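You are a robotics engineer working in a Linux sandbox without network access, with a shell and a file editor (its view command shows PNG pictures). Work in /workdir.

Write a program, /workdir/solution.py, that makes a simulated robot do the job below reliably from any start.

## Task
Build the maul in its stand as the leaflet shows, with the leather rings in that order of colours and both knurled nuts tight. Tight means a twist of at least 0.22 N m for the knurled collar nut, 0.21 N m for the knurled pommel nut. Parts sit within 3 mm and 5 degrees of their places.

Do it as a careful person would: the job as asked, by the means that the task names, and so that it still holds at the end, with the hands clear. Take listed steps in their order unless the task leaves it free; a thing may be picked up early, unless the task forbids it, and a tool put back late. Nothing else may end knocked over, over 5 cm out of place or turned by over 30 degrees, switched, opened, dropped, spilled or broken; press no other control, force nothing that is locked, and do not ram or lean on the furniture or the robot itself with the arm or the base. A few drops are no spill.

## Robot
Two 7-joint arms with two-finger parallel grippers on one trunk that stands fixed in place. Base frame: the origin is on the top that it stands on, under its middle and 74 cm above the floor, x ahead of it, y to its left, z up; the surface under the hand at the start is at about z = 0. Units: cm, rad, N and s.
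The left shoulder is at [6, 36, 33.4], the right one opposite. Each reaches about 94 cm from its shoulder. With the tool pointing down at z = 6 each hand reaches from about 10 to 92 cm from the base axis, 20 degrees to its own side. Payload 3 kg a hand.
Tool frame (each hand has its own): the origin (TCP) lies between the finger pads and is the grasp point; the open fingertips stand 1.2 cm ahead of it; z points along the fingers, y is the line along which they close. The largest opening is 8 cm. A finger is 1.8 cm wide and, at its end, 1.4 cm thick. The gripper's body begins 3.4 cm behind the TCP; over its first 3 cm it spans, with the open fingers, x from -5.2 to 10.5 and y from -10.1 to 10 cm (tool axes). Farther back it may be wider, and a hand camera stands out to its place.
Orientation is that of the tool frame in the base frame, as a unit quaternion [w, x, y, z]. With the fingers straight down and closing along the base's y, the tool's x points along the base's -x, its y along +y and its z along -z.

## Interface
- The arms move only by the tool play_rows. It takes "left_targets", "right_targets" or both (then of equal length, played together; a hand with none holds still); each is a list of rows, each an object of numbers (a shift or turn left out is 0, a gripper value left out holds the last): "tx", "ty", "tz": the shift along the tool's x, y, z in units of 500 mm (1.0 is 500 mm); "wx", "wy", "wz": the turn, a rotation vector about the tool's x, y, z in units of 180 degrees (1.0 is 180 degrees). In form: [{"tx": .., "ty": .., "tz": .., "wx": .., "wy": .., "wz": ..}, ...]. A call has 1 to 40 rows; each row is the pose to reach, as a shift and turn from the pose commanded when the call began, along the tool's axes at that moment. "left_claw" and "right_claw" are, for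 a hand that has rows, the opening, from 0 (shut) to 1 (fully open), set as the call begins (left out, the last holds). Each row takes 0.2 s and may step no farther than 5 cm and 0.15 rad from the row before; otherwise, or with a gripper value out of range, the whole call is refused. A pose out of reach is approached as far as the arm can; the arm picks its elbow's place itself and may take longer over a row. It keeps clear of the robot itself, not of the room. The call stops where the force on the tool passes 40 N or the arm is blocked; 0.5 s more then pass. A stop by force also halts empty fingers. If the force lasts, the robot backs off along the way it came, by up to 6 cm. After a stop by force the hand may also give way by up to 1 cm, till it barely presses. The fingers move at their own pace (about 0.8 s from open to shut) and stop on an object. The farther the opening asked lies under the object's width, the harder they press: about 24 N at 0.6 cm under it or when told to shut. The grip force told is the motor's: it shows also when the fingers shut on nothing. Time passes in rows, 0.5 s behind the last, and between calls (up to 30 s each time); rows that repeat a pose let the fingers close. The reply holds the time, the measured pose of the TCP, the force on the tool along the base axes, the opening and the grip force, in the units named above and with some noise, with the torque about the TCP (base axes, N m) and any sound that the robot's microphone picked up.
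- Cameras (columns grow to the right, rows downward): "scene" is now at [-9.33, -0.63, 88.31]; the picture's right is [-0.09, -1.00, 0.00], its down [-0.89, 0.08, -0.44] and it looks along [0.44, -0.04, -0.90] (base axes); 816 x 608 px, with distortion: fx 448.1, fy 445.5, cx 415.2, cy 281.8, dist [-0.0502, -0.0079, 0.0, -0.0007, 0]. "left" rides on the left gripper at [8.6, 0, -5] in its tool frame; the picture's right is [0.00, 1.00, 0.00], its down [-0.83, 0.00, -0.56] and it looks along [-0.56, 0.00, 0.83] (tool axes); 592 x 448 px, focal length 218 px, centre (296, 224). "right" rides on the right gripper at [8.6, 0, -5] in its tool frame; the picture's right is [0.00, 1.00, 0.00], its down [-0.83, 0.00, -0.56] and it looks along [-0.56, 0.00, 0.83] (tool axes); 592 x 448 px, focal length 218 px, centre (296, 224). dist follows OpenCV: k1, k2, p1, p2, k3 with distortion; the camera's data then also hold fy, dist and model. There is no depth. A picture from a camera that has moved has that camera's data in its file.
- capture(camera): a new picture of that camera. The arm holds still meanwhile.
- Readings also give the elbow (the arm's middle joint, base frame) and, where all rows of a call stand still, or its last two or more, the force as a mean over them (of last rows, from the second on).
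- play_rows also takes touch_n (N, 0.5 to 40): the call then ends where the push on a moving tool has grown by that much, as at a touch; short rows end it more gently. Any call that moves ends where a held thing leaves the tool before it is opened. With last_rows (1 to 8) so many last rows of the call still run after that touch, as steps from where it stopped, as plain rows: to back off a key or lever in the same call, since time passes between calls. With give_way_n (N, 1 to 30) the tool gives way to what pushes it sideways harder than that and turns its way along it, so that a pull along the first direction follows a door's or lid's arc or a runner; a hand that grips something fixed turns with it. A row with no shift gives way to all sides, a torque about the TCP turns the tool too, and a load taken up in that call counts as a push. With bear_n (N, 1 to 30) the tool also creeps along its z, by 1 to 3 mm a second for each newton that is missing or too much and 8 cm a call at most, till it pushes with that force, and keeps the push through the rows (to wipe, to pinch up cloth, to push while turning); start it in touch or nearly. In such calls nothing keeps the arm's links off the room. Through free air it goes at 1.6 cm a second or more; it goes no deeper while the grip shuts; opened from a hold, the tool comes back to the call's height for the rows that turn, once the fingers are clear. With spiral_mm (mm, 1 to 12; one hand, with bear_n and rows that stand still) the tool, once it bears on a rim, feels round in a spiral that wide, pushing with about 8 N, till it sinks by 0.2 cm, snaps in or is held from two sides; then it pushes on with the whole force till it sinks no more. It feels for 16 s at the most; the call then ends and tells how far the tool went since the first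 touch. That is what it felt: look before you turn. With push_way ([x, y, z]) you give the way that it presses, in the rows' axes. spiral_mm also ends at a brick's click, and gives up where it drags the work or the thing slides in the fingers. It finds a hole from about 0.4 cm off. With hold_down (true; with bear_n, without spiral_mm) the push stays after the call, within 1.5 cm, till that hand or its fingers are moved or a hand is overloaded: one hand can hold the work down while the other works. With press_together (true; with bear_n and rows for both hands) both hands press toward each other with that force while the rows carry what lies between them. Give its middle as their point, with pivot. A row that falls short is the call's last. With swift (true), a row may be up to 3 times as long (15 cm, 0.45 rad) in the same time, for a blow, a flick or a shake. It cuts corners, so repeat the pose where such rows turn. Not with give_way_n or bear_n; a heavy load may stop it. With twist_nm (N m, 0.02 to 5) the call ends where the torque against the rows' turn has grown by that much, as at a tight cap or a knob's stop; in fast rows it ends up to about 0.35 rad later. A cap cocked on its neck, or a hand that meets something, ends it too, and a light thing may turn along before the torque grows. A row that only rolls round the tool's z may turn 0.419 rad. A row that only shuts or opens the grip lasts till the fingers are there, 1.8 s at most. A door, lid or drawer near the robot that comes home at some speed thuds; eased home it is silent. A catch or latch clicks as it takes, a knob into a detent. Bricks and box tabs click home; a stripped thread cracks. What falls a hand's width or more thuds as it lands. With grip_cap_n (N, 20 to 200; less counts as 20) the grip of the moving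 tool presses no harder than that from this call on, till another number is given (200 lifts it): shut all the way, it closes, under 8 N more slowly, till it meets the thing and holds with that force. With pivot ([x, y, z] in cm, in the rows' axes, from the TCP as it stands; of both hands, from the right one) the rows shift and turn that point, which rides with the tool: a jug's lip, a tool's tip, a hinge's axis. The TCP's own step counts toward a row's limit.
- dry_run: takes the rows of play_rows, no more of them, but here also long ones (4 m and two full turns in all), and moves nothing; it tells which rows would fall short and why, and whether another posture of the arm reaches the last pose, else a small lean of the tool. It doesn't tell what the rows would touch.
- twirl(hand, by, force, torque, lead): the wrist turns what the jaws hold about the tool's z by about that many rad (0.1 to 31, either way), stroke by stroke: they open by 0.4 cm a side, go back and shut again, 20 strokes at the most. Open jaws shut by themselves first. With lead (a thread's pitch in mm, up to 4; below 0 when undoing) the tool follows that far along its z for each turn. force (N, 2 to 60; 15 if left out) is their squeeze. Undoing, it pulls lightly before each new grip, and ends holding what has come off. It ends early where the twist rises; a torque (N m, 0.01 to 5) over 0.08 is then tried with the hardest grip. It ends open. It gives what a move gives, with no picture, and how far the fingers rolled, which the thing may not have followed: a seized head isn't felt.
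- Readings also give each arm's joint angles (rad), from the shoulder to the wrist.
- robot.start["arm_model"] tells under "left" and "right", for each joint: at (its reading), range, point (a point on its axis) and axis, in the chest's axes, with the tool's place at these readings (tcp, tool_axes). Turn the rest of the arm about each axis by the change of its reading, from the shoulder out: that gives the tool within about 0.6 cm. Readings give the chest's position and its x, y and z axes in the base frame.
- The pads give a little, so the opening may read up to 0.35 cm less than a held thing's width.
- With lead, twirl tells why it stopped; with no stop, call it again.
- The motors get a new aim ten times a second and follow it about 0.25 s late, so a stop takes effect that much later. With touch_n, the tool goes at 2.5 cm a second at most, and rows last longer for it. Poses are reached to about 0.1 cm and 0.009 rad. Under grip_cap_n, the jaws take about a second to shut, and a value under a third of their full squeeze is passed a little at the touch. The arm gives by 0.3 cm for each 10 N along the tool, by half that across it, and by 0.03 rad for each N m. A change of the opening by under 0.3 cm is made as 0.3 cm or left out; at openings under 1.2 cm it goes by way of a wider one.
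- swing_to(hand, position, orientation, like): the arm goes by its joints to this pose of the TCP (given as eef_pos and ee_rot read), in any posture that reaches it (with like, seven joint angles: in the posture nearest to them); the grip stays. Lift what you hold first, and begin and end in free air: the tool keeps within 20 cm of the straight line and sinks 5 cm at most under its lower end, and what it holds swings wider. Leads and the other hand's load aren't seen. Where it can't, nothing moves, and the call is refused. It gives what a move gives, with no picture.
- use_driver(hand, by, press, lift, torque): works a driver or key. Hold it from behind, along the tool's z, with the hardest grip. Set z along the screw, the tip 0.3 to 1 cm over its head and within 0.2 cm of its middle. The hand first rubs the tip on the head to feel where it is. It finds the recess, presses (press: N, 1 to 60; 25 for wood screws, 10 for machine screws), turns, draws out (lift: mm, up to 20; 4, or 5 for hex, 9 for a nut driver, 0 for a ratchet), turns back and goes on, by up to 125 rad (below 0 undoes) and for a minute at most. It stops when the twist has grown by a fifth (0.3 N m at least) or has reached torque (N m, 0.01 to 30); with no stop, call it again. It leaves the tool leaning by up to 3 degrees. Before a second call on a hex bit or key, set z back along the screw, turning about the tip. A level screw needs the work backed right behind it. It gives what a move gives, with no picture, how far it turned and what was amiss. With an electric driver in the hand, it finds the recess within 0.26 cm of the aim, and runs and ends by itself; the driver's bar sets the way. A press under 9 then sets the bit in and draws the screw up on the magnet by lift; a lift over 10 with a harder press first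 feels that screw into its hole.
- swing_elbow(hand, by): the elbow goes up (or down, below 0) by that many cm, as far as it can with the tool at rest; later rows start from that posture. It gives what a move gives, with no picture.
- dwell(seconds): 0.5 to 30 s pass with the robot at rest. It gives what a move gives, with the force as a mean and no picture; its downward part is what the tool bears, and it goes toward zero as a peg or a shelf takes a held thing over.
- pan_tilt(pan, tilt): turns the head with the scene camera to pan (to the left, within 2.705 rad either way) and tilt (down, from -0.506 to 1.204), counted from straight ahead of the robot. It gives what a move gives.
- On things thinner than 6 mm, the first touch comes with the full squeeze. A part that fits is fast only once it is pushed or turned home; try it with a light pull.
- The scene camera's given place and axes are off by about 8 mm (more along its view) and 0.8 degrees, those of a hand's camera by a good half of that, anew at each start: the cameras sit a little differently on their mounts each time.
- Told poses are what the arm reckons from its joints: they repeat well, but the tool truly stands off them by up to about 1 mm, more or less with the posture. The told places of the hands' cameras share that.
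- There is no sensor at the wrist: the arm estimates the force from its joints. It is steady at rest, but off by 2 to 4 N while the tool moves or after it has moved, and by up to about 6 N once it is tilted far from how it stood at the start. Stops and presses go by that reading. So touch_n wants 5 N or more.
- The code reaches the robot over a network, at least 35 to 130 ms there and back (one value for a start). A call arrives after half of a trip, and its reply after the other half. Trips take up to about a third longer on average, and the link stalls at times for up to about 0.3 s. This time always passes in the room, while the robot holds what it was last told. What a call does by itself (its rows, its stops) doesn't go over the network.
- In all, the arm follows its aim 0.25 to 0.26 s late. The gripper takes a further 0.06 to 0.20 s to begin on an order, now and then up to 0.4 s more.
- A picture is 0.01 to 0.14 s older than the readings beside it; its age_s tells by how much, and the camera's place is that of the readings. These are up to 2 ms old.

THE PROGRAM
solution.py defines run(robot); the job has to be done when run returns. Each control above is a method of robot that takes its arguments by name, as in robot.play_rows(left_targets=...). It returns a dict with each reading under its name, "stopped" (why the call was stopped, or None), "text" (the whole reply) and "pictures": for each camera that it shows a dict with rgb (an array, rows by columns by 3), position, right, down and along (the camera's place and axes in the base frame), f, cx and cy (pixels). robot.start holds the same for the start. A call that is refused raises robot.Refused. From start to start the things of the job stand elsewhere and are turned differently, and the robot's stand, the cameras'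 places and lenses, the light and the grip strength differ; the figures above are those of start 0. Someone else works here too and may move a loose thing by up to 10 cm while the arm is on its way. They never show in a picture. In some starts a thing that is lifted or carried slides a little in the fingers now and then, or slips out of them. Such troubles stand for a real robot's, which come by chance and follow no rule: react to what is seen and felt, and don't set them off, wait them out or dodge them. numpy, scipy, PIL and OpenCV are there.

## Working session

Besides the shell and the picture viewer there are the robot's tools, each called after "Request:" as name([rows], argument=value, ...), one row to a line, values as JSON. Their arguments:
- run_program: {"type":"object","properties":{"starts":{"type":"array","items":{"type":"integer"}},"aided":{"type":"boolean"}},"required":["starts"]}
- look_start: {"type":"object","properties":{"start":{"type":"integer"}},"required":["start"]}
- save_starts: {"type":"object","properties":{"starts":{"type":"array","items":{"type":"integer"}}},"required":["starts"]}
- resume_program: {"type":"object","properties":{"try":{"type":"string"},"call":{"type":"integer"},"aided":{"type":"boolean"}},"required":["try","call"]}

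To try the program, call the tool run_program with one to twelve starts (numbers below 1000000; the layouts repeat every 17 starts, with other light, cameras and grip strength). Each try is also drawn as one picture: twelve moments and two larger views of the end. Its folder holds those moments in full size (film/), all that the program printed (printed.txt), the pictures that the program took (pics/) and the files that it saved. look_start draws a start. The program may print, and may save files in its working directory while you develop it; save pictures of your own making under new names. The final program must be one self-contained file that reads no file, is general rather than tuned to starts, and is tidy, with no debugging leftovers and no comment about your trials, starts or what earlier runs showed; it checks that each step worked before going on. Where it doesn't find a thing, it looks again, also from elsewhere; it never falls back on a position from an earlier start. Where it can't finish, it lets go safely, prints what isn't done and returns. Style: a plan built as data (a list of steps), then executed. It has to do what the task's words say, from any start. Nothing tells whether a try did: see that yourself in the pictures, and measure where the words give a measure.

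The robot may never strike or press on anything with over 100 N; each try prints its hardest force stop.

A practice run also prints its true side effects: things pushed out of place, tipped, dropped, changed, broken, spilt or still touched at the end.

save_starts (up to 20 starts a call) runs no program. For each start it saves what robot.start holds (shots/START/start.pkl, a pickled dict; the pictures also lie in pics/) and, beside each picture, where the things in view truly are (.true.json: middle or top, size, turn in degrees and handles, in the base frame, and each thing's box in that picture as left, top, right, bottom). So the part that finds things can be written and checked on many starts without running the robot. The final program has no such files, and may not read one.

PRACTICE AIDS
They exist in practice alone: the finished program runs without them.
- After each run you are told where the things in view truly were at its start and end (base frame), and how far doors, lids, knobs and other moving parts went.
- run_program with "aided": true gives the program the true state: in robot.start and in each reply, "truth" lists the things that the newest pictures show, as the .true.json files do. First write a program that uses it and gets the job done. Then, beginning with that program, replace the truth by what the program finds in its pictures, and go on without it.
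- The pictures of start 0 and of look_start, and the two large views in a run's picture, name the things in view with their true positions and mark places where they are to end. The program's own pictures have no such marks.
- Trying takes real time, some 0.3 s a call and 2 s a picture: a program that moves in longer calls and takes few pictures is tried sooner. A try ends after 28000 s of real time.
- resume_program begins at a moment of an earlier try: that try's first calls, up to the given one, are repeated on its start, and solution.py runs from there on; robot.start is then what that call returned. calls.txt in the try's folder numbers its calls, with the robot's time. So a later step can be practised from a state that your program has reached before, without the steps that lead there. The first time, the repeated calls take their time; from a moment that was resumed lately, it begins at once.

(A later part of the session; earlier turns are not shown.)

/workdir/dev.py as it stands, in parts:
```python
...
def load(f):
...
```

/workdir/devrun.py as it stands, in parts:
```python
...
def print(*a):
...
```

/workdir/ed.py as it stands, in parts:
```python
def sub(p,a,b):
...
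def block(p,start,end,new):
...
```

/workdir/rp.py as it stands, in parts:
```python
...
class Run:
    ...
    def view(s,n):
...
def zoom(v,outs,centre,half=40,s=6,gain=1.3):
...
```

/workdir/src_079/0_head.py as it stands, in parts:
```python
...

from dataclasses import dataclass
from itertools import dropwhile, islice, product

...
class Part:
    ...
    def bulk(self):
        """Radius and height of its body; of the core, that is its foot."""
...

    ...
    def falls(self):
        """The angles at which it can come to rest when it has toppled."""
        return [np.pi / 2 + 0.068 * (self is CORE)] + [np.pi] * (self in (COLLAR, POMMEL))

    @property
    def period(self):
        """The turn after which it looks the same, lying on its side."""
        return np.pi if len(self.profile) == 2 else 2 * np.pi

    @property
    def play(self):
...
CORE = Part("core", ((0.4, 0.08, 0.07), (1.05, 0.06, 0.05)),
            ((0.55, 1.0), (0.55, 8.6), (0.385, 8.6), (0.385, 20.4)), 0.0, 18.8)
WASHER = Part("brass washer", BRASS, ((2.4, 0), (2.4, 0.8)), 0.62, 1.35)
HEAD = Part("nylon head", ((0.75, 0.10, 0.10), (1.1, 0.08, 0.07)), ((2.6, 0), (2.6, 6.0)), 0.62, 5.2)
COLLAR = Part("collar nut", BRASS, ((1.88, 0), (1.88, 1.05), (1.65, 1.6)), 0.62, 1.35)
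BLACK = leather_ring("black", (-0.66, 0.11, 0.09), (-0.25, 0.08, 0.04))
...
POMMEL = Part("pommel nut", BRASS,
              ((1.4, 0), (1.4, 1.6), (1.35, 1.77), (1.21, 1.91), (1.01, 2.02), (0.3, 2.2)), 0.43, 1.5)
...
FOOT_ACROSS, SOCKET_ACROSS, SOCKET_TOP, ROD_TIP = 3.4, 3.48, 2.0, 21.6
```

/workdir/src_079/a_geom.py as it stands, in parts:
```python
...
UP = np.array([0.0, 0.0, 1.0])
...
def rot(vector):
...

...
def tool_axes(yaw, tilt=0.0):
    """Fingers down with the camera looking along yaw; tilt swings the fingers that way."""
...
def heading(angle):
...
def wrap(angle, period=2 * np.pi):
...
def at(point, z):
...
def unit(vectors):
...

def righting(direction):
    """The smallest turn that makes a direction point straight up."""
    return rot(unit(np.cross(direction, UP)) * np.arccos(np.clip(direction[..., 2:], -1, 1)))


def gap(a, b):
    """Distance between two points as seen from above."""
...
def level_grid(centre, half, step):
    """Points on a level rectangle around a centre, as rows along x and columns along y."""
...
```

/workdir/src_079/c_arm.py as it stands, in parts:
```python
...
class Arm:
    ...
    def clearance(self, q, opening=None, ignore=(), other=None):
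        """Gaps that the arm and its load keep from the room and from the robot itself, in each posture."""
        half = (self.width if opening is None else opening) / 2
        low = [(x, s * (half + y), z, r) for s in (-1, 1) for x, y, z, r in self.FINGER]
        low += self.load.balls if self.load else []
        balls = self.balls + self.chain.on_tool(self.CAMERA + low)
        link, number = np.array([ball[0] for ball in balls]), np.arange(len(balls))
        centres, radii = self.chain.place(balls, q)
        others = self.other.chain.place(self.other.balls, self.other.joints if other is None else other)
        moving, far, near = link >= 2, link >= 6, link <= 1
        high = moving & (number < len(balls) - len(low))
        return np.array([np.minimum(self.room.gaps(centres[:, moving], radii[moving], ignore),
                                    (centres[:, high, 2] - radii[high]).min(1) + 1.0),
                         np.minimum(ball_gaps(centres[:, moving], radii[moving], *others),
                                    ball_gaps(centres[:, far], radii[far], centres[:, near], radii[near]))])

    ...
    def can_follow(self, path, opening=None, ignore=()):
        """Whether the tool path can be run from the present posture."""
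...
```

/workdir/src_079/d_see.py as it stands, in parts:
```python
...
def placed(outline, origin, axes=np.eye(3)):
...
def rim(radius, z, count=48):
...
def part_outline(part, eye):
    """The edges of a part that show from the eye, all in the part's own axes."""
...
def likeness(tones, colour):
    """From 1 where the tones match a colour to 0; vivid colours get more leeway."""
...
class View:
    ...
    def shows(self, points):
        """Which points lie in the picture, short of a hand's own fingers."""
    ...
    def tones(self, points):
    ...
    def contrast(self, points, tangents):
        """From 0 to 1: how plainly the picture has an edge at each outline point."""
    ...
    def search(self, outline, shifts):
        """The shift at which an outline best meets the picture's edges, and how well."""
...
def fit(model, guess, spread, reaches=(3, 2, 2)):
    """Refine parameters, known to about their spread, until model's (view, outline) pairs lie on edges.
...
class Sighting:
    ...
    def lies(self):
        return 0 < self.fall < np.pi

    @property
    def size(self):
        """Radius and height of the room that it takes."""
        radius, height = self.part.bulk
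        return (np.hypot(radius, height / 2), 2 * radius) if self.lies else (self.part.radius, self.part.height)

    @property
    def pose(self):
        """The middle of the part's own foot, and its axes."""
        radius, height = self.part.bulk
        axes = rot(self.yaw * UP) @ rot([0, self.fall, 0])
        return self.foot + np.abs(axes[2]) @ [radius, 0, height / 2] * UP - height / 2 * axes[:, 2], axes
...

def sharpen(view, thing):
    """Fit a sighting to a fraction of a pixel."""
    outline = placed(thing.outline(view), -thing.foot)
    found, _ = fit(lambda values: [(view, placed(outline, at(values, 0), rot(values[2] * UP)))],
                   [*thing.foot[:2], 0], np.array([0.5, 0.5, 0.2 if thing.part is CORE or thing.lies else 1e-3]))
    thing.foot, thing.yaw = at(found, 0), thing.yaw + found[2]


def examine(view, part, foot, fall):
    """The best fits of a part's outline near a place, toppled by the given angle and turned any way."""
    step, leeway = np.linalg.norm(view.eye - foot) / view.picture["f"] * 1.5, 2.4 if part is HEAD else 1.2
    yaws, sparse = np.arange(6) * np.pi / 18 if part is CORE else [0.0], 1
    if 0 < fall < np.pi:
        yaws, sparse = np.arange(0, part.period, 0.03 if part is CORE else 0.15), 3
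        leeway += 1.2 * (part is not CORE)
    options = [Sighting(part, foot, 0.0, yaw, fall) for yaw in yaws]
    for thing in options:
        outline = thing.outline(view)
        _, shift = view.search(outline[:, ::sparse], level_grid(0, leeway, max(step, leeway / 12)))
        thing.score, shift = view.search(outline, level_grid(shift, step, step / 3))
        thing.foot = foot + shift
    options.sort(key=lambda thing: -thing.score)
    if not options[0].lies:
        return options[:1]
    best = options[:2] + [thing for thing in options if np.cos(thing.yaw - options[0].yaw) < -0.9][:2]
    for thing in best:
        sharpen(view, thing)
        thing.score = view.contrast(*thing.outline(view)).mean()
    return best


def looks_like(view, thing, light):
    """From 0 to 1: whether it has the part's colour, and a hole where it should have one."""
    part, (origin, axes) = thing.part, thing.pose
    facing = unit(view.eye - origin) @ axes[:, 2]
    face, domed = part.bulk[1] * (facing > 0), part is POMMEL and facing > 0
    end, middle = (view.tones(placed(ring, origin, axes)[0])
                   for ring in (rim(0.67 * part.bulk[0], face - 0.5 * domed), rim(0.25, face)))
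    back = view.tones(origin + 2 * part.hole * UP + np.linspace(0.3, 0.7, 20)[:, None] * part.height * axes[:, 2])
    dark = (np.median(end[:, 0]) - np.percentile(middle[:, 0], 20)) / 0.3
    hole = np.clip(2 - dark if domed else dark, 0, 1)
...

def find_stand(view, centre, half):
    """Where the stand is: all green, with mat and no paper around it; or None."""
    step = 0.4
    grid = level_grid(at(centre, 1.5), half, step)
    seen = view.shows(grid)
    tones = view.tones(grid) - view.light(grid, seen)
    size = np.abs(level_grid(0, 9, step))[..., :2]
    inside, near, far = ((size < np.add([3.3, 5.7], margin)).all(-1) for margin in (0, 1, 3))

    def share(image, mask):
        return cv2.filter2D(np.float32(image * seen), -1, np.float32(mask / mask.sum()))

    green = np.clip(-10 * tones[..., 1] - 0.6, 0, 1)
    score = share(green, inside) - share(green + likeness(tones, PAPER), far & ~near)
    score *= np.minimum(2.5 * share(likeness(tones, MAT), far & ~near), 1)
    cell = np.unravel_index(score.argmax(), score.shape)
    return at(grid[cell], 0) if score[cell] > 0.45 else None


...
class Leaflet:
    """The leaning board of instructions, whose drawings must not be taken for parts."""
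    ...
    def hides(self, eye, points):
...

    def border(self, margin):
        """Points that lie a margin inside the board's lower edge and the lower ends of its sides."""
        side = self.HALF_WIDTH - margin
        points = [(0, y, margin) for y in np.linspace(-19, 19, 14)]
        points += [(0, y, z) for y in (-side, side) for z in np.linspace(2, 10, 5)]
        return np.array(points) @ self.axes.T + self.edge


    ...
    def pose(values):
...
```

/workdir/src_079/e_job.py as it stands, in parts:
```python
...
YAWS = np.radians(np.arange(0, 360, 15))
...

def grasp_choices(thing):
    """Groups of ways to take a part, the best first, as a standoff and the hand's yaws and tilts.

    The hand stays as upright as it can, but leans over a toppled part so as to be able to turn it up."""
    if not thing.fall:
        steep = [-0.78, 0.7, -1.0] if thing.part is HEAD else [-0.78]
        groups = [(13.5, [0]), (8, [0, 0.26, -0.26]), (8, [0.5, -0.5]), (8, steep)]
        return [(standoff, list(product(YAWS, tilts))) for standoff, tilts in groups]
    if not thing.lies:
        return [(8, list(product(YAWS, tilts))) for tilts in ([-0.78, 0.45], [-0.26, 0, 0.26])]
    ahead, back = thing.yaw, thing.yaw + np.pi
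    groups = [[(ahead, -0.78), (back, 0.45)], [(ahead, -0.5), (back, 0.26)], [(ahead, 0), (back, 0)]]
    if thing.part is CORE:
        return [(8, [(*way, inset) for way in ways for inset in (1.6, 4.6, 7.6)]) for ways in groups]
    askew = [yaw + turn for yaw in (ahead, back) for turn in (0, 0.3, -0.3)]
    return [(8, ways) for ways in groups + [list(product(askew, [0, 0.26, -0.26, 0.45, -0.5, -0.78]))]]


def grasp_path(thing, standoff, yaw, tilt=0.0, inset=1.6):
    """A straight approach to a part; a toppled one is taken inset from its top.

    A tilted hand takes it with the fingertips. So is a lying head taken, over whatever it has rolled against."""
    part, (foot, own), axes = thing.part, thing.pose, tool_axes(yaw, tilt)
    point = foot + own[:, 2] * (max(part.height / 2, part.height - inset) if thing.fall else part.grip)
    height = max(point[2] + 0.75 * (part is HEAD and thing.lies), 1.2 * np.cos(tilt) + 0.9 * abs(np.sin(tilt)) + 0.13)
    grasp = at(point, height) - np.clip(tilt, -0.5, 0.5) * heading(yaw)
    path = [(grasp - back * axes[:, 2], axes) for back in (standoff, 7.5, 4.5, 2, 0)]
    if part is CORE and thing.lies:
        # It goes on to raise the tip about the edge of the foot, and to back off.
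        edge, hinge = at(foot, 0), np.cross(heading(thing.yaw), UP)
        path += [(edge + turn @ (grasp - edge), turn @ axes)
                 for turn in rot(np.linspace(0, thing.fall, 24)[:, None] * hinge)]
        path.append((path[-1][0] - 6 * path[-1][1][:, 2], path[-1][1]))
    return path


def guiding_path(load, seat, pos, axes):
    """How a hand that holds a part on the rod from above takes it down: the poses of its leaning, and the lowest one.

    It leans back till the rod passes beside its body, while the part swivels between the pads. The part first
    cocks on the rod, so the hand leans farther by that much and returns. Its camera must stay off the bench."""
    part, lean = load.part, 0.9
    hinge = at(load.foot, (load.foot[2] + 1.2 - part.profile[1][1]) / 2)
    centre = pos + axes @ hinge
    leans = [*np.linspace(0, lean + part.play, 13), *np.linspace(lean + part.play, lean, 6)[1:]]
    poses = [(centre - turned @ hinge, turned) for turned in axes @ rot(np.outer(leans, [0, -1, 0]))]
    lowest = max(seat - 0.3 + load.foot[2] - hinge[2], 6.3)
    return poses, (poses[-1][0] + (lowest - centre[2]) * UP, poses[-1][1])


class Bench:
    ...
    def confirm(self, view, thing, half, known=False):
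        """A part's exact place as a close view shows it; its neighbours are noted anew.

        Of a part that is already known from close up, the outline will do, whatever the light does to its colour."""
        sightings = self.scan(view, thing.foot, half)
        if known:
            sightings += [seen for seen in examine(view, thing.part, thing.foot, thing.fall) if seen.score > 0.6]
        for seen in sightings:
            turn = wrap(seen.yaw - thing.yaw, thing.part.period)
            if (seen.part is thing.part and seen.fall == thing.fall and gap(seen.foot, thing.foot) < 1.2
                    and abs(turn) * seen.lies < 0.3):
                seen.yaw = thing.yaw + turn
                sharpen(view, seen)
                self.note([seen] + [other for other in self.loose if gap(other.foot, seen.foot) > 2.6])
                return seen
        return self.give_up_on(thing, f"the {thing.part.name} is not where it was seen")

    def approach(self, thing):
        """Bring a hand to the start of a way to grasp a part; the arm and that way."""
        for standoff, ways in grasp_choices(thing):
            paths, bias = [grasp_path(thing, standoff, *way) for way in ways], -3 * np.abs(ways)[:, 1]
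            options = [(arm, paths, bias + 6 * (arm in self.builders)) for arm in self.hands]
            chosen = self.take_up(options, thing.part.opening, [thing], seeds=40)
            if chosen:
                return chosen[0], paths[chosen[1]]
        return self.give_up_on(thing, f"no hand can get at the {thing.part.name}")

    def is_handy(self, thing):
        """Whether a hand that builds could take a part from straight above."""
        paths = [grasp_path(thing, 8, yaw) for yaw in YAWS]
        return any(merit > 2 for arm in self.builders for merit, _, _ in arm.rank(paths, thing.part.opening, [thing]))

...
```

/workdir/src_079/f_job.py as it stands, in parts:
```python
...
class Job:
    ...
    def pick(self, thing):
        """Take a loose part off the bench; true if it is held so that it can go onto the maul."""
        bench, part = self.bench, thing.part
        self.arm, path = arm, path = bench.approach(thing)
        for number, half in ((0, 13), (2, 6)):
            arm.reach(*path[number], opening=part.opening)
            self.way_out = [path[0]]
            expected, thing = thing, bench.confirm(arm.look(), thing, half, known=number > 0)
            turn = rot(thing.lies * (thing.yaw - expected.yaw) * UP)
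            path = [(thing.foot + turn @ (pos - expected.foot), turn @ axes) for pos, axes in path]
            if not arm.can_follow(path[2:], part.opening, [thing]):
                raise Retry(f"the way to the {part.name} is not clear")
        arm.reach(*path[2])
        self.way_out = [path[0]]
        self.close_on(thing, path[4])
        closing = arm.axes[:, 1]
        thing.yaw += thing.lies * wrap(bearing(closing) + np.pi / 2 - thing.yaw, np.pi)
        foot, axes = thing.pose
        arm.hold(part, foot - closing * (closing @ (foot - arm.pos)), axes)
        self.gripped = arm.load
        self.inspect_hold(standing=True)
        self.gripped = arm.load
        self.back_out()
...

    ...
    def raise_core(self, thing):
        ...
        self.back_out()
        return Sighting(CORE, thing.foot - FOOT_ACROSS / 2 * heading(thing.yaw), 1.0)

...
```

```bash
cd /workdir && cat rp.py vis.py stop2.py ed.py | head -120
```

```text
"""replay helper: pictures of a run by call number, with calibrated mounts"""
from vis import *
import pickle,os,re
class Run:
    def __init__(s,name):
        s.d=f'/workdir/runs/{name}/'
        st=sorted(glob.glob(s.d+'state_*.pkl'),key=lambda f:int(re.findall(r'state_(\d+)',f)[0]))
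        s.state=pickle.load(open(st[0],'rb'))
        caps=[int(l.split()[0]) for l in open(s.d+'calls.txt') if 'capture' in l]
        pics=sorted((f for f in glob.glob(s.d+'pics/*.png') if not os.path.basename(f).startswith('000')),key=lambda f:int(os.path.basename(f).split('_')[0]))
        s.pic=dict(zip(caps[-len(pics):],pics)); s.log=open(s.d+'log.txt').read().split('\n')
    def view(s,n):
        f=s.pic[n]; k=0 if 'left' in f else 1
        v=View(load(f),s.state['scene_mount'] if 'scene' in f else s.state['arms'][k][0]); v.axis=s.state['arms'][k][1]; v.hand='LR'[k]
        eye,A=v.given; C=unit(np.array([[0,1,0],[-0.829,0,-0.559],[-0.559,0,0.829]])).T
        v.tool=A@C.T; v.tcp=eye-v.tool@[8.6,0,-5]
        return v
    def lines(s,key):
        for l in s.log:
            m=re.match(r'#(\d+) '+key+r' ?(.*)',l)
            if m: yield int(m[1]),m[2]
def truth(l):
    m=re.search(r'TRUE \[(.*?)\] yaw (\S+) tilt (\S+) z \[(.*?)\]',l)
    return (np.array(eval(m[1])),float(m[2]),float(m[3]),eval(m[4])) if m else None
def kindof(l): return next(p for p in PARTS if l.startswith(p.name))
def zoom(v,outs,centre,half=40,s=6,gain=1.3):
    c=v.project(centre); return draw(v,outs,(c[0]-half,c[1]-half,c[0]+half,c[1]+half),s,gain,True)
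for f in ('0_head','a_geom','d_see'): exec(open(f'/workdir/src/{f}.py').read())
from dev import *
np.set_printoptions(precision=2,suppress=True,linewidth=200)
PARTS=[CORE,WASHER,HEAD,COLLAR,BLACK,CREAM,BROWN,RED,BUTT,POMMEL]
ALL=[s.part for s in PLAN if s.adds_part]
def kind(name):
    for p in PARTS:
        if p.name in name and 'leaflet' not in name: return p
def draw(view,outs,box=None,s=3,gain=1.3,flip=False):
    i=np.clip(cv2.resize(view.rgb[:,:,::-1],None,fx=s,fy=s,interpolation=cv2.INTER_CUBIC)*gain,0,255).astype(np.uint8).copy()
    for o in outs:
        for u in view.project(o[0]):
            if abs(u).max()<5000: cv2.circle(i,tuple(((u+.5)*s-.5).round().astype(int)),1,(0,0,255),-1)
    if box is not None: x0,y0,x1,y1=[max(int(b),0) for b in box]; i=i[y0*s:y1*s,x0*s:x1*s]
    return i[::-1,::-1] if flip else i
def so(view,g):
    A=rot(g.yaw*UP); return placed(part_outline(g.part,(view.eye-g.foot)@A),g.foot,A)
_gu=Bench.give_up_on; _n=[0]
def _give_up(b,t,reason):
    _n[0]+=1
    if _n[0]>=3: PLAN[:]=[]; raise KeyboardInterrupt
    return _gu(b,t,reason)
Bench.give_up_on=_give_up
_r2=run
def run(robot):
    PLAN[:]=PLAN
    _co2=Job.carry_out
    def co(job,step): return _done[0]<5 and _co2(job,step)
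    Job.carry_out=co
    try: _r2(robot)
    except KeyboardInterrupt: _print('stopped early')
def sub(p,a,b):
    p='/workdir/src/'+p+'.py'; s=open(p).read(); assert s.count(a)==1,(p,s.count(a),a); open(p,'w').write(s.replace(a,b))
def block(p,start,end,new):
    p='/workdir/src/'+p+'.py'; s=open(p).read(); assert s.count(start)==1,(p,start); a=s.index(start); b=s.index(end,a) if end else len(s); open(p,'w').write(s[:a]+new+s[b:])
```

```bash
cd /workdir
cat > e11.py <<'EOF'
from ed import *
sub('0_head','''        """The angles at which it can come to rest when it has toppled."""
        return [np.pi / 2 + 0.068 * (self is CORE)] + [np.pi] * (self in (COLLAR, POMMEL))

    @property
    def period(self):
        """The turn after which it looks the same, lying on its side."""
        return np.pi if len(self.profile) == 2 else 2 * np.pi

''','''        """The angles at which it is sought when it may have toppled, or have fallen against something."""
        if self is CORE:
            return [np.pi / 2 + 0.068]
        return [0.35, 0.7, 1.05, np.pi / 2] + [np.pi] * (self in (COLLAR, POMMEL))

''')
sub('0_head','from dataclasses import dataclass\n','from dataclasses import dataclass, replace\n')
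sub('a_geom','''def righting(direction):
    """The smallest turn that makes a direction point straight up."""
    return rot(unit(np.cross(direction, UP)) * np.arccos(np.clip(direction[..., 2:], -1, 1)))
''','''def righting(direction, goal=UP):
    """The smallest turn that makes a direction point straight up, or along another goal."""
    return rot(unit(np.cross(direction, goal)) * np.arccos(np.clip(direction @ goal, -1, 1))[..., None])
''')
sub('d_see','''        return 0 < self.fall < np.pi

''','''        return 0 < self.fall < np.pi

    @property
    def leans(self):
        """Whether it lies propped on something, with its face more up than aside."""
        return 0 < self.fall < 1.4 and self.part is not CORE

    @property
    def period(self):
        """The turn after which it looks the same."""
        return np.pi if len(self.part.profile) == 2 and not self.leans else 2 * np.pi

''')
block('d_see','def sharpen(view, thing):','def find_stand(','''def sharpen(view, thing):
    """Fit a sighting to a fraction of a pixel."""
    def model(values):
        return [(view, placed(outline, *replace(thing, foot=at(values, 0), yaw=values[2], fall=values[3]).pose))]

    origin, axes = thing.pose
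    outline = part_outline(thing.part, (view.eye - origin) @ axes)
    spread = np.array([0.5, 0.5, 0.2 if thing.part is CORE or thing.lies else 1e-3, 0.2 if thing.leans else 1e-4])
    found, _ = fit(model, [*thing.foot[:2], thing.yaw, thing.fall], spread)
    thing.foot, thing.yaw = at(found, 0), found[2]
    if thing.leans:
        thing.fall = np.clip(found[3], 0.18, 1.3)


def examine(view, guess, leaflet):
    """The best fits of a part's outline near a guess at it, toppled about as far and turned any way."""
    part, foot = guess.part, guess.foot
    step = np.linalg.norm(view.eye - foot) / view.picture["f"] * 1.5
    leeway = 1.2 * (1 + (part is HEAD) + (guess.fall == np.pi / 2))
    if not guess.lies:
        options = [replace(guess, yaw=yaw) for yaw in np.arange(6 if part is CORE else 1) * np.pi / 18]
    elif part is CORE:
        options = [replace(guess, yaw=yaw, fall=leaflet.stops_core(foot, yaw)) for yaw in np.arange(0, 2 * np.pi, 0.03)]
    else:
        options = [replace(guess, yaw=yaw) for yaw in np.arange(0, guess.period, 0.3 if guess.leans else 0.15)]
    for thing in options:
        outline = thing.outline(view)
        _, shift = view.search(outline[:, ::3 if guess.lies else 1], level_grid(0, leeway, max(step, leeway / 12)))
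        thing.score, shift = view.search(outline, level_grid(shift, step, step / 3))
        thing.foot = foot + shift
    options.sort(key=lambda thing: -thing.score)
    if not guess.lies:
        return options[:1]
    best = options[:2] + [thing for thing in options if np.cos(thing.yaw - options[0].yaw) < -0.9][:2]
    for thing in best:
        sharpen(view, thing)
        thing.score = view.contrast(*thing.outline(view)).mean()
    return best


def looks_like(view, thing, light):
    """From 0 to 1: whether it has the part's colour, and a hole where it should have one."""
    part, (origin, axes) = thing.part, thing.pose
    facing = unit(view.eye - origin) @ axes[:, 2]
    face, domed = part.bulk[1] * (facing > 0), part is POMMEL and facing > 0
    sidelong = thing.lies and abs(facing) < 0.45
    end, middle = (view.tones(placed(ring, origin, axes)[0])
                   for ring in (rim(0.67 * part.bulk[0], face - 0.5 * domed), rim(0.25, face)))
    back = view.tones(origin + 2 * part.hole * UP + np.linspace(0.3, 0.7, 20)[:, None] * part.height * axes[:, 2])
    dark = (np.median(end[:, 0]) - np.percentile(middle[:, 0], 20)) / 0.3
    hole = 1.0 if sidelong or part in (CORE, BLACK) else np.clip(2 - dark if domed else dark, 0, 1)
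    surface = back if sidelong or thing.lies and not thing.leans else end
    return likeness(np.median(surface, 0) - light, part.colour) ** 0.3 * (0.6 + 0.4 * hole)


def find_parts(view, parts, upset, centre, half, leaflet, least):
    """Sightings of loose parts within a rectangle: patches of their colour that also have their outline.

    The upset ones among them are also sought askew, on their side or upside down."""
    step = 0.25
    grid = level_grid(at(centre, 0), half, step)
    light = view.light(grid, view.shows(grid) & ~leaflet.hides(view.eye, grid))
    distance = np.linalg.norm(level_grid(0, 5, step), axis=2)
    sightings = []
    for part, fall in [(part, fall) for part in parts for fall in [0.0] + part.falls * (part in upset)]:
        radius, height = part.bulk
        tops = grid + (radius * np.sin(fall) + 0.8 * height * abs(np.cos(fall))) * UP
        seen = view.shows(tops) & ~leaflet.hides(view.eye, tops)
        inside, around = distance < radius, (distance > radius + 0.8) & (distance < radius + 1.8)
        kernel = np.float32(inside / inside.sum() - 0.7 * around / around.sum())
        patch = cv2.filter2D(likeness(view.tones(tops) - light, part.colour) * seen, -1, kernel)
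        peaks = np.argwhere((patch == maximum_filter(patch, 13)) & (patch > 0.12) & seen)
        for cell in sorted(map(tuple, peaks), key=lambda cell: -patch[cell])[:9]:
            for sighting in examine(view, Sighting(part, grid[cell], 0.0, fall=fall), leaflet):
                sighting.score *= looks_like(view, sighting, light[cell]) * (1 - 0.05 * (bool(fall) + sighting.leans))
                sightings.append(sighting)
    kept = []
    for sighting in sorted(sightings, key=lambda sighting: -sighting.score):
        if sighting.score > least and all(gap(sighting.foot, other.foot) > 2.6 for other in kept):
            kept.append(sighting)
    return kept


''')
sub('d_see','''    def border(self, margin):''','''    def stops_core(self, foot, yaw):
        """How far the core topples from a place toward a yaw till its tip meets the board or the bench."""
        falls = np.linspace(0.5, CORE.falls[0], 115)
        along = np.outer(np.sin(falls), heading(yaw)) + np.outer(np.cos(falls), UP)
        depth, side, _ = ((foot + 1.7 * UP + (CORE.height - 0.5) * along - self.edge) @ self.axes).T
        return min(falls[(depth > -0.4) & (np.abs(side) < self.HALF_WIDTH)], default=falls[-1])

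    def border(self, margin):''')
block('e_job','def grasp_choices(thing):','def guiding_path(','''def grasp_choices(thing):
    """Groups of ways to take a part, the best first, as a standoff and the further arguments of grasp_path.

    The hand stays as upright as it can, but leans over a toppled part so as to be able to turn it up."""
    tilts = [0, 0.26, -0.26, 0.45, -0.5, -0.78]
    if not thing.fall:
        steep = [-0.78, 0.7, -1.0] if thing.part is HEAD else [-0.78]
        groups = [(13.5, [0]), (8, [0, 0.26, -0.26]), (8, [0.5, -0.5]), (8, steep)]
        return [(standoff, list(product(YAWS, tilts))) for standoff, tilts in groups]
    if not thing.lies:
        return [(8, list(product(YAWS, tilts))) for tilts in ([-0.78, 0.45], [-0.26, 0, 0.26])]
    if thing.leans:
        return [(8, list(product(yaws, tilts))) for yaws in ([0, np.pi], [0.3, -0.3, np.pi + 0.3, np.pi - 0.3])]
    ahead, back = thing.yaw, thing.yaw + np.pi
    groups = [[(ahead, -0.78), (back, 0.45)], [(ahead, -0.5), (back, 0.26)], [(ahead, 0), (back, 0)]]
    if thing.part is CORE:
        rise = max(np.pi / 2 - thing.fall, 0)
        return [(8, [(yaw, tilt + rise * np.cos(yaw - ahead), 1.6 + 3 * k) for yaw, tilt in ways for k in range(count)])
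                for ways, count in zip(groups, (2, 4, 4))]
    groups.append(list(product([yaw + turn for yaw in (ahead, back) for turn in (0, 0.3, -0.3)], tilts)))
    if thing.part is HEAD:
        groups.append(list(product((ahead, back), tilts, (1.6, 4.4), (0.3, -0.3))))
    return [(8, ways) for ways in groups]


def grasp_path(thing, standoff, yaw, tilt, inset=1.6, roll=0.0):
    """A straight approach to a part; a toppled one is taken inset from its top, with the hand rolled about it.

    A tilted hand takes it with the fingertips. So is a lying head taken, over whatever it has rolled against.
    For a part that leans, yaw and tilt count in its own axes."""
    part, (foot, own), axes = thing.part, thing.pose, tool_axes(yaw, tilt)
    if thing.leans:
        path = grasp_path(Sighting(part, np.zeros(3), 1.0), standoff, yaw, tilt)
        return [(foot + own @ pos, own @ axes) for pos, axes in path]
    point = foot + own[:, 2] * (max(part.height / 2, part.height - inset) if thing.fall else part.grip)
    height = max(point[2] + 0.75 * (part is HEAD and thing.lies), 1.2 * np.cos(tilt) + 0.9 * abs(np.sin(tilt)) + 0.13)
    grasp, turn = at(point, height) - np.clip(tilt, -0.5, 0.5) * heading(yaw), rot(roll * own[:, 2])
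    path = [(point + turn @ (grasp - point - back * axes[:, 2]), turn @ axes) for back in (standoff, 7.5, 4.5, 2, 0)]
    if part is CORE and thing.lies:
        # It goes on to raise the tip about the edge of the foot, and to back off.
        edge = foot + FOOT_ACROSS / 2 * own[:, 0]
        path += [(edge + turn @ (grasp - edge), turn @ axes)
                 for turn in rot(np.linspace(0, -thing.fall, 24)[:, None] * own[:, 1])]
        path.append((path[-1][0] - 6 * path[-1][1][:, 2], path[-1][1]))
    return path


def touched_by(thing):
    """What a hand may come close to in taking a part: if that leans, the fingers must go by feel."""
    return [thing] + ["fingers"] * thing.leans


''')
sub('e_job','''            sightings += [seen for seen in examine(view, thing.part, thing.foot, thing.fall) if seen.score > 0.6]
        for seen in sightings:
            turn = wrap(seen.yaw - thing.yaw, thing.part.period)
            if (seen.part is thing.part and seen.fall == thing.fall and gap(seen.foot, thing.foot) < 1.2
                    and abs(turn) * seen.lies < 0.3):
                seen.yaw = thing.yaw + turn
                sharpen(view, seen)
''','''            sightings += [seen for seen in examine(view, thing, self.leaflet) if seen.score > 0.6]
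        for seen in sightings:
            seen.yaw = thing.yaw + wrap(seen.yaw - thing.yaw, seen.period)
            if (seen.part is thing.part and seen.leans == thing.leans and gap(seen.foot, thing.foot) < 1.2
                    and seen.pose[1][:, 2] @ thing.pose[1][:, 2] > np.cos(0.3)):
                sharpen(view, seen)
''')
sub('e_job','''thing.part.opening, [thing], seeds=40)''','''thing.part.opening, touched_by(thing), seeds=40)''')
sub('c_arm','''for s in (-1, 1) for x, y, z, r in self.FINGER]''','''for s in (-1, 1) for x, y, z, r in self.FINGER if "fingers" not in ignore]''')
sub('e_job','''grasp_path(thing, 8, yaw) for''','''grasp_path(thing, 8, yaw, 0) for''')
sub('f_job','''            turn = rot(thing.lies * (thing.yaw - expected.yaw) * UP)
            path = [(thing.foot + turn @ (pos - expected.foot), turn @ axes) for pos, axes in path]
            if not arm.can_follow(path[2:], part.opening, [thing]):''','''            turn = righting(expected.pose[1][:, 2], thing.pose[1][:, 2])
            path = [(thing.pose[0] + turn @ (pos - expected.pose[0]), turn @ axes) for pos, axes in path]
            if not arm.can_follow(path[2:], part.opening, touched_by(thing)):''')
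sub('f_job','''thing.foot - FOOT_ACROSS / 2 * heading(thing.yaw), 1.0)''','''thing.foot - FOOT_ACROSS / 2 * (1 - np.cos(thing.fall)) * heading(thing.yaw), 1.0)''')
EOF
python e11.py && awk 'length>120' src/*.py; cat runs/079_start830/printed.txt | head -30; ls runs/079_start830/pics | grep png | tail -60 | tr '\n' ' '; ls runs/080_start821 runs/080_start830; grep -a "^#1[5-9][0-9]\|^#2[0-9][0-9]" runs/080_start821/log.txt | cut -c1-200 | head -30
```

```text
the right arm was stopped on its way: stopped (right hand): the held thing left the tool; the commanded pose is now the measured one; trying again
the core is not where it was seen; trying again
the core is not where it was seen; trying again
no core is to be seen; trying again
the core is not where it was seen; trying again
no core is to be seen; trying again
no hand can get at the core; trying again
the core is not where it was seen; trying again
the core is not where it was seen; trying again
no core is to be seen; trying again
the core is not where it was seen; trying again
the core is not where it was seen; trying again
Not done: insert (core), thread (brass washer), thread (nylon head), thread (collar nut), tighten from the side (collar nut), thread (black leather ring), thread (cream leather ring), thread (brown leather ring), thread (brown leather ring), thread (red leather ring), thread (brown leather ring), thread (brown leather ring), thread (cream leather ring), thread (black leather ring), thread (butt plate), thread (pommel nut), tighten from above (pommel nut)
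274_right.png 283_left.png 294_right.png 296_right.png 299_right.png 306_scene.png 311_right.png 313_right.png 323_left.png 334_right.png 336_right.png 338_right.png 342_right.png 344_right.png 346_right.png 352_scene.png 358_right.png 360_right.png 370_left.png 380_right.png 383_right.png 385_right.png 388_right.png 390_right.png 392_right.png 400_scene.png 406_right.png 408_right.png 418_left.png 429_right.png 431_right.png 434_right.png 437_right.png 439_right.png 441_right.png 448_scene.png 454_right.png 456_right.png 464_left.png 475_right.png 477_right.png 479_right.png 485_scene.png 491_right.png 493_right.png 502_left.png 513_right.png 515_right.png 517_right.png 520_right.png 522_right.png 524_right.png 530_scene.png 536_right.png 538_right.png 546_left.png 558_right.png 560_right.png 562_right.png 564_right.png runs/080_start821:
calls.txt
film
film.png
log.txt
pics
printed.txt
solution.py
state_107.pkl
state_136.pkl
state_150.pkl
state_69.pkl

runs/080_start830:
calls.txt
film
film.png
log.txt
pics
printed.txt
solution.py
state_125.pkl
state_151.pkl
state_175.pkl
state_73.pkl
#150 251.2 swing r [38.73, 11.14, 25.9] F [-0.3, -2.1, -0.1] w 0.0 heard: thud stopped (right hand): the held thing left the tool; the commanded pose is now the measured one
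#150 STATE done 3
#155 find_parts [('brass', [51.9, 19.9], 0.77, 0.0, 0.0)]
#159 sits_at brass washer 2.2 False 
#161 sits_at brass washer 2.2 False 
#167 find_parts [('brass', [51.8, 19.9], 0.77, 0.0, 0.0)]
#172 find_parts []
#174 find_parts []
#181 find_parts []
#184 find_parts [('brass', [50.8, 18.8], 0.55, 0.0, 0.0)]
#188 find_parts [('brass', [51.9, 19.9], 0.77, 0.0, 0.0)]
#193 find_parts []
#195 find_parts []
#202 find_parts []
#205 find_parts []
#207 find_parts []
#209 find_parts []
#212 find_parts []
#214 find_parts [('brass', [50.8, 19.5], 0.62, 0.0, 0.0)]
#216 find_parts []
#222 find_parts [('brass', [51.9, 19.9], 0.77, 0.0, 0.0)]
```

```bash
cd /workdir && cat > t80.py <<'EOF'
from rp import *
import time
R=Run('080_start821'); lf=Leaflet(*R.state['leaflet']); print(lf, R.state['stand'])
for n in [k for k in R.pic if k>150][:22]:
    v=R.view(n); c=np.array([51.1,19.5,0])
    if not v.shows(c+2*UP): continue
    t=time.time(); S=find_parts(v,[WASHER],{WASHER},c,8,lf,0.3)
    print(n,os.path.basename(R.pic[n]),v.eye.round(),[(s.foot[:2].round(1),round(s.yaw,2),round(float(s.fall),2),round(float(s.score),2)) for s in S],round(time.time()-t,1))
EOF
python t80.py 2>&1 | cut -c1-220
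```

```text
Leaflet(edge=array([52.09,  0.92,  0.  ]), yaw=np.float64(0.024999999999999994)) [36.09  4.52  0.  ]
155 188_scene.png [-10.   1.  89.] [(array([51.3, 19.7]), np.float64(3.29), 0.58, 0.79)] 0.6
159 192_right.png [39. -4. 33.] [(array([51.3, 19.3]), np.float64(3.14), 0.79, 0.73)] 0.5
167 201_scene.png [-10.   1.  89.] [(array([51.3, 19.7]), np.float64(3.45), 0.6, 0.79)] 0.6
172 206_right.png [28. 12. 35.] [(array([51.4, 19.4]), np.float64(3.6), 0.6, 0.66)] 0.6
174 208_right.png [24. -9. 35.] [(array([52.2, 20.2]), np.float64(0.0), 0.0, 0.56), (array([50.7, 18.1]), np.float64(0.53), 1.04, 0.41)] 0.5
184 220_left.png [52. 33. 35.] [(array([51.2, 19.6]), np.float64(3.16), 0.8, 0.7)] 0.6
188 224_scene.png [-10.   1.  89.] [(array([51.3, 19.7]), np.float64(3.54), 0.57, 0.79)] 0.5
205 242_left.png [52. 33. 35.] [(array([51.3, 19.6]), np.float64(3.15), 0.8, 0.69)] 0.6
207 245_left.png [52.  5. 35.] [(array([51.3, 19.5]), np.float64(3.18), 0.81, 0.65)] 0.6
212 250_left.png [46. 46. 35.] [(array([51.2, 19.6]), np.float64(3.15), 0.77, 0.69)] 0.6
214 252_left.png [54. 20. 35.] [(array([51.3, 19.6]), np.float64(3.17), 0.8, 0.64)] 0.6
222 261_scene.png [-10.   1.  89.] [(array([51.3, 19.8]), np.float64(3.57), 0.51, 0.79)] 0.5
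```

```bash
cd /workdir && cat > t81.py <<'EOF'
from rp import *
import time
R=Run('080_start830'); lf=Leaflet(*R.state['leaflet']); print(lf, R.state['stand'])
pics=sorted(glob.glob('runs/079_start830/pics/*.png'),key=lambda f:int(os.path.basename(f).split('_')[0]))
R.pic=dict(enumerate(pics)); ims=[]
for n in range(30,58):
    v=R.view(n); c=np.array([38,17,0])
    if not v.shows(c+2*UP): continue
    t=time.time(); S=find_parts(v,[CORE],{CORE},c,12,lf,0.4)
    print(n,os.path.basename(R.pic[n]),v.eye.round(),[(s.foot[:2].round(1).tolist(),round(float(s.yaw),2),round(float(s.fall),2),round(float(s.score),2),(s.pose[0]+10.2*s.pose[1][:,2]).round(1).tolist()) for s in S[:2]],round(time.time()-t,1))
    if S and len(ims)<6: ims.append(cv2.resize(zoom(v,[S[0].outline(v)],S[0].pose[0]+10*S[0].pose[1][:,2],90,3),(420,420)))
cv2.imwrite('v/a.png',np.vstack([np.hstack(ims[:3]),np.hstack(ims[3:6])]))
EOF
python t81.py 2>&1 | cut -c1-220
```

```text
Leaflet(edge=array([46.14,  6.76,  0.  ]), yaw=np.float64(0.024999999999999994)) [30.94  9.56  0.  ]
30 155_right.png [34.  1. 32.] [([36.0, 14.8], 0.27, 1.02, 0.62, [44.0, 17.0, 6.8]), ([43.5, 17.8], 0.26, 0.75, 0.5, [49.9, 19.5, 8.6])] 6.6
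31 157_right.png [39. 13. 32.] [] 4.3
32 164_scene.png [-10.   2.  89.] [([36.1, 14.6], 0.31, 1.0, 0.69, [43.9, 17.1, 6.9]), ([45.6, 19.2], 0.06, 0.54, 0.59, [50.6, 19.5, 9.6])] 6.4
33 170_right.png [12. 13. 34.] [([36.1, 14.8], 0.31, 0.98, 0.54, [43.8, 17.2, 7.1]), ([44.3, 26.7], 0.29, 1.64, 0.47, [53.6, 29.4, 1.1])] 5.8
34 173_right.png [20. -4. 34.] [([36.0, 14.6], 0.31, 1.0, 0.56, [43.8, 17.0, 6.9]), ([45.5, 25.7], 4.73, 1.59, 0.47, [45.7, 16.0, 1.5])] 5.3
36 194_right.png [40. 24. 35.] [([45.4, 27.2], 0.03, 0.51, 0.45, [50.1, 27.3, 9.7])] 4.2
37 196_right.png [45.  2. 35.] [([36.0, 14.7], 0.31, 1.05, 0.7, [44.0, 17.3, 6.6]), ([45.4, 20.0], 0.17, 0.0, 0.51, [45.4, 20.0, 10.2])] 5.9
38 199_right.png [ 47. -18.  34.] [] 4.3
40 205_right.png [50. -7. 34.] [([36.0, 14.7], 0.35, 1.07, 0.69, [44.0, 17.6, 6.4]), ([44.8, 21.8], 1.24, 1.64, 0.53, [47.9, 30.9, 1.1])] 5.5
41 207_right.png [42.  5. 34.] [([36.0, 14.7], 0.28, 1.03, 0.6, [44.0, 17.0, 6.7]), ([43.5, 17.9], 0.24, 0.73, 0.48, [49.7, 19.4, 8.7])] 4.3
42 209_right.png [44.  3. 34.] [([36.0, 14.7], 0.3, 1.03, 0.75, [44.0, 17.2, 6.7]), ([46.8, 19.6], 0.13, 0.56, 0.51, [51.9, 20.3, 9.5])] 6.7
43 217_scene.png [-10.   2.  89.] [([36.1, 14.6], 0.31, 1.0, 0.71, [43.9, 17.1, 6.9]), ([45.6, 19.2], 0.06, 0.54, 0.59, [50.6, 19.5, 9.6])] 7.1
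45 226_right.png [25.  2. 34.] [] 2.2
47 247_right.png [40. 24. 34.] [([45.4, 27.1], 0.03, 0.51, 0.46, [50.2, 27.3, 9.7])] 4.7
48 250_right.png [45.  2. 34.] [([36.0, 14.7], 0.31, 1.05, 0.72, [44.0, 17.3, 6.6]), ([45.5, 21.9], 0.87, 0.0, 0.5, [45.5, 21.9, 10.2])] 5.8
49 252_right.png [ 47. -18.  34.] [] 4.9
51 258_right.png [50. -7. 34.] [([35.9, 14.7], 0.35, 1.07, 0.68, [43.9, 17.6, 6.4]), ([45.4, 22.4], 1.27, 1.64, 0.51, [48.3, 31.6, 1.1])] 4.0
53 265_scene.png [-10.   2.  89.] [([36.1, 14.6], 0.31, 1.0, 0.7, [43.9, 17.1, 6.9]), ([45.6, 19.3], 0.06, 0.54, 0.59, [50.6, 19.6, 9.6])] 6.4
55 274_right.png [25.  2. 34.] [] 2.1
57 294_right.png [39. 24. 34.] [([45.4, 27.1], 0.03, 0.51, 0.45, [50.1, 27.3, 9.7])] 3.8
```

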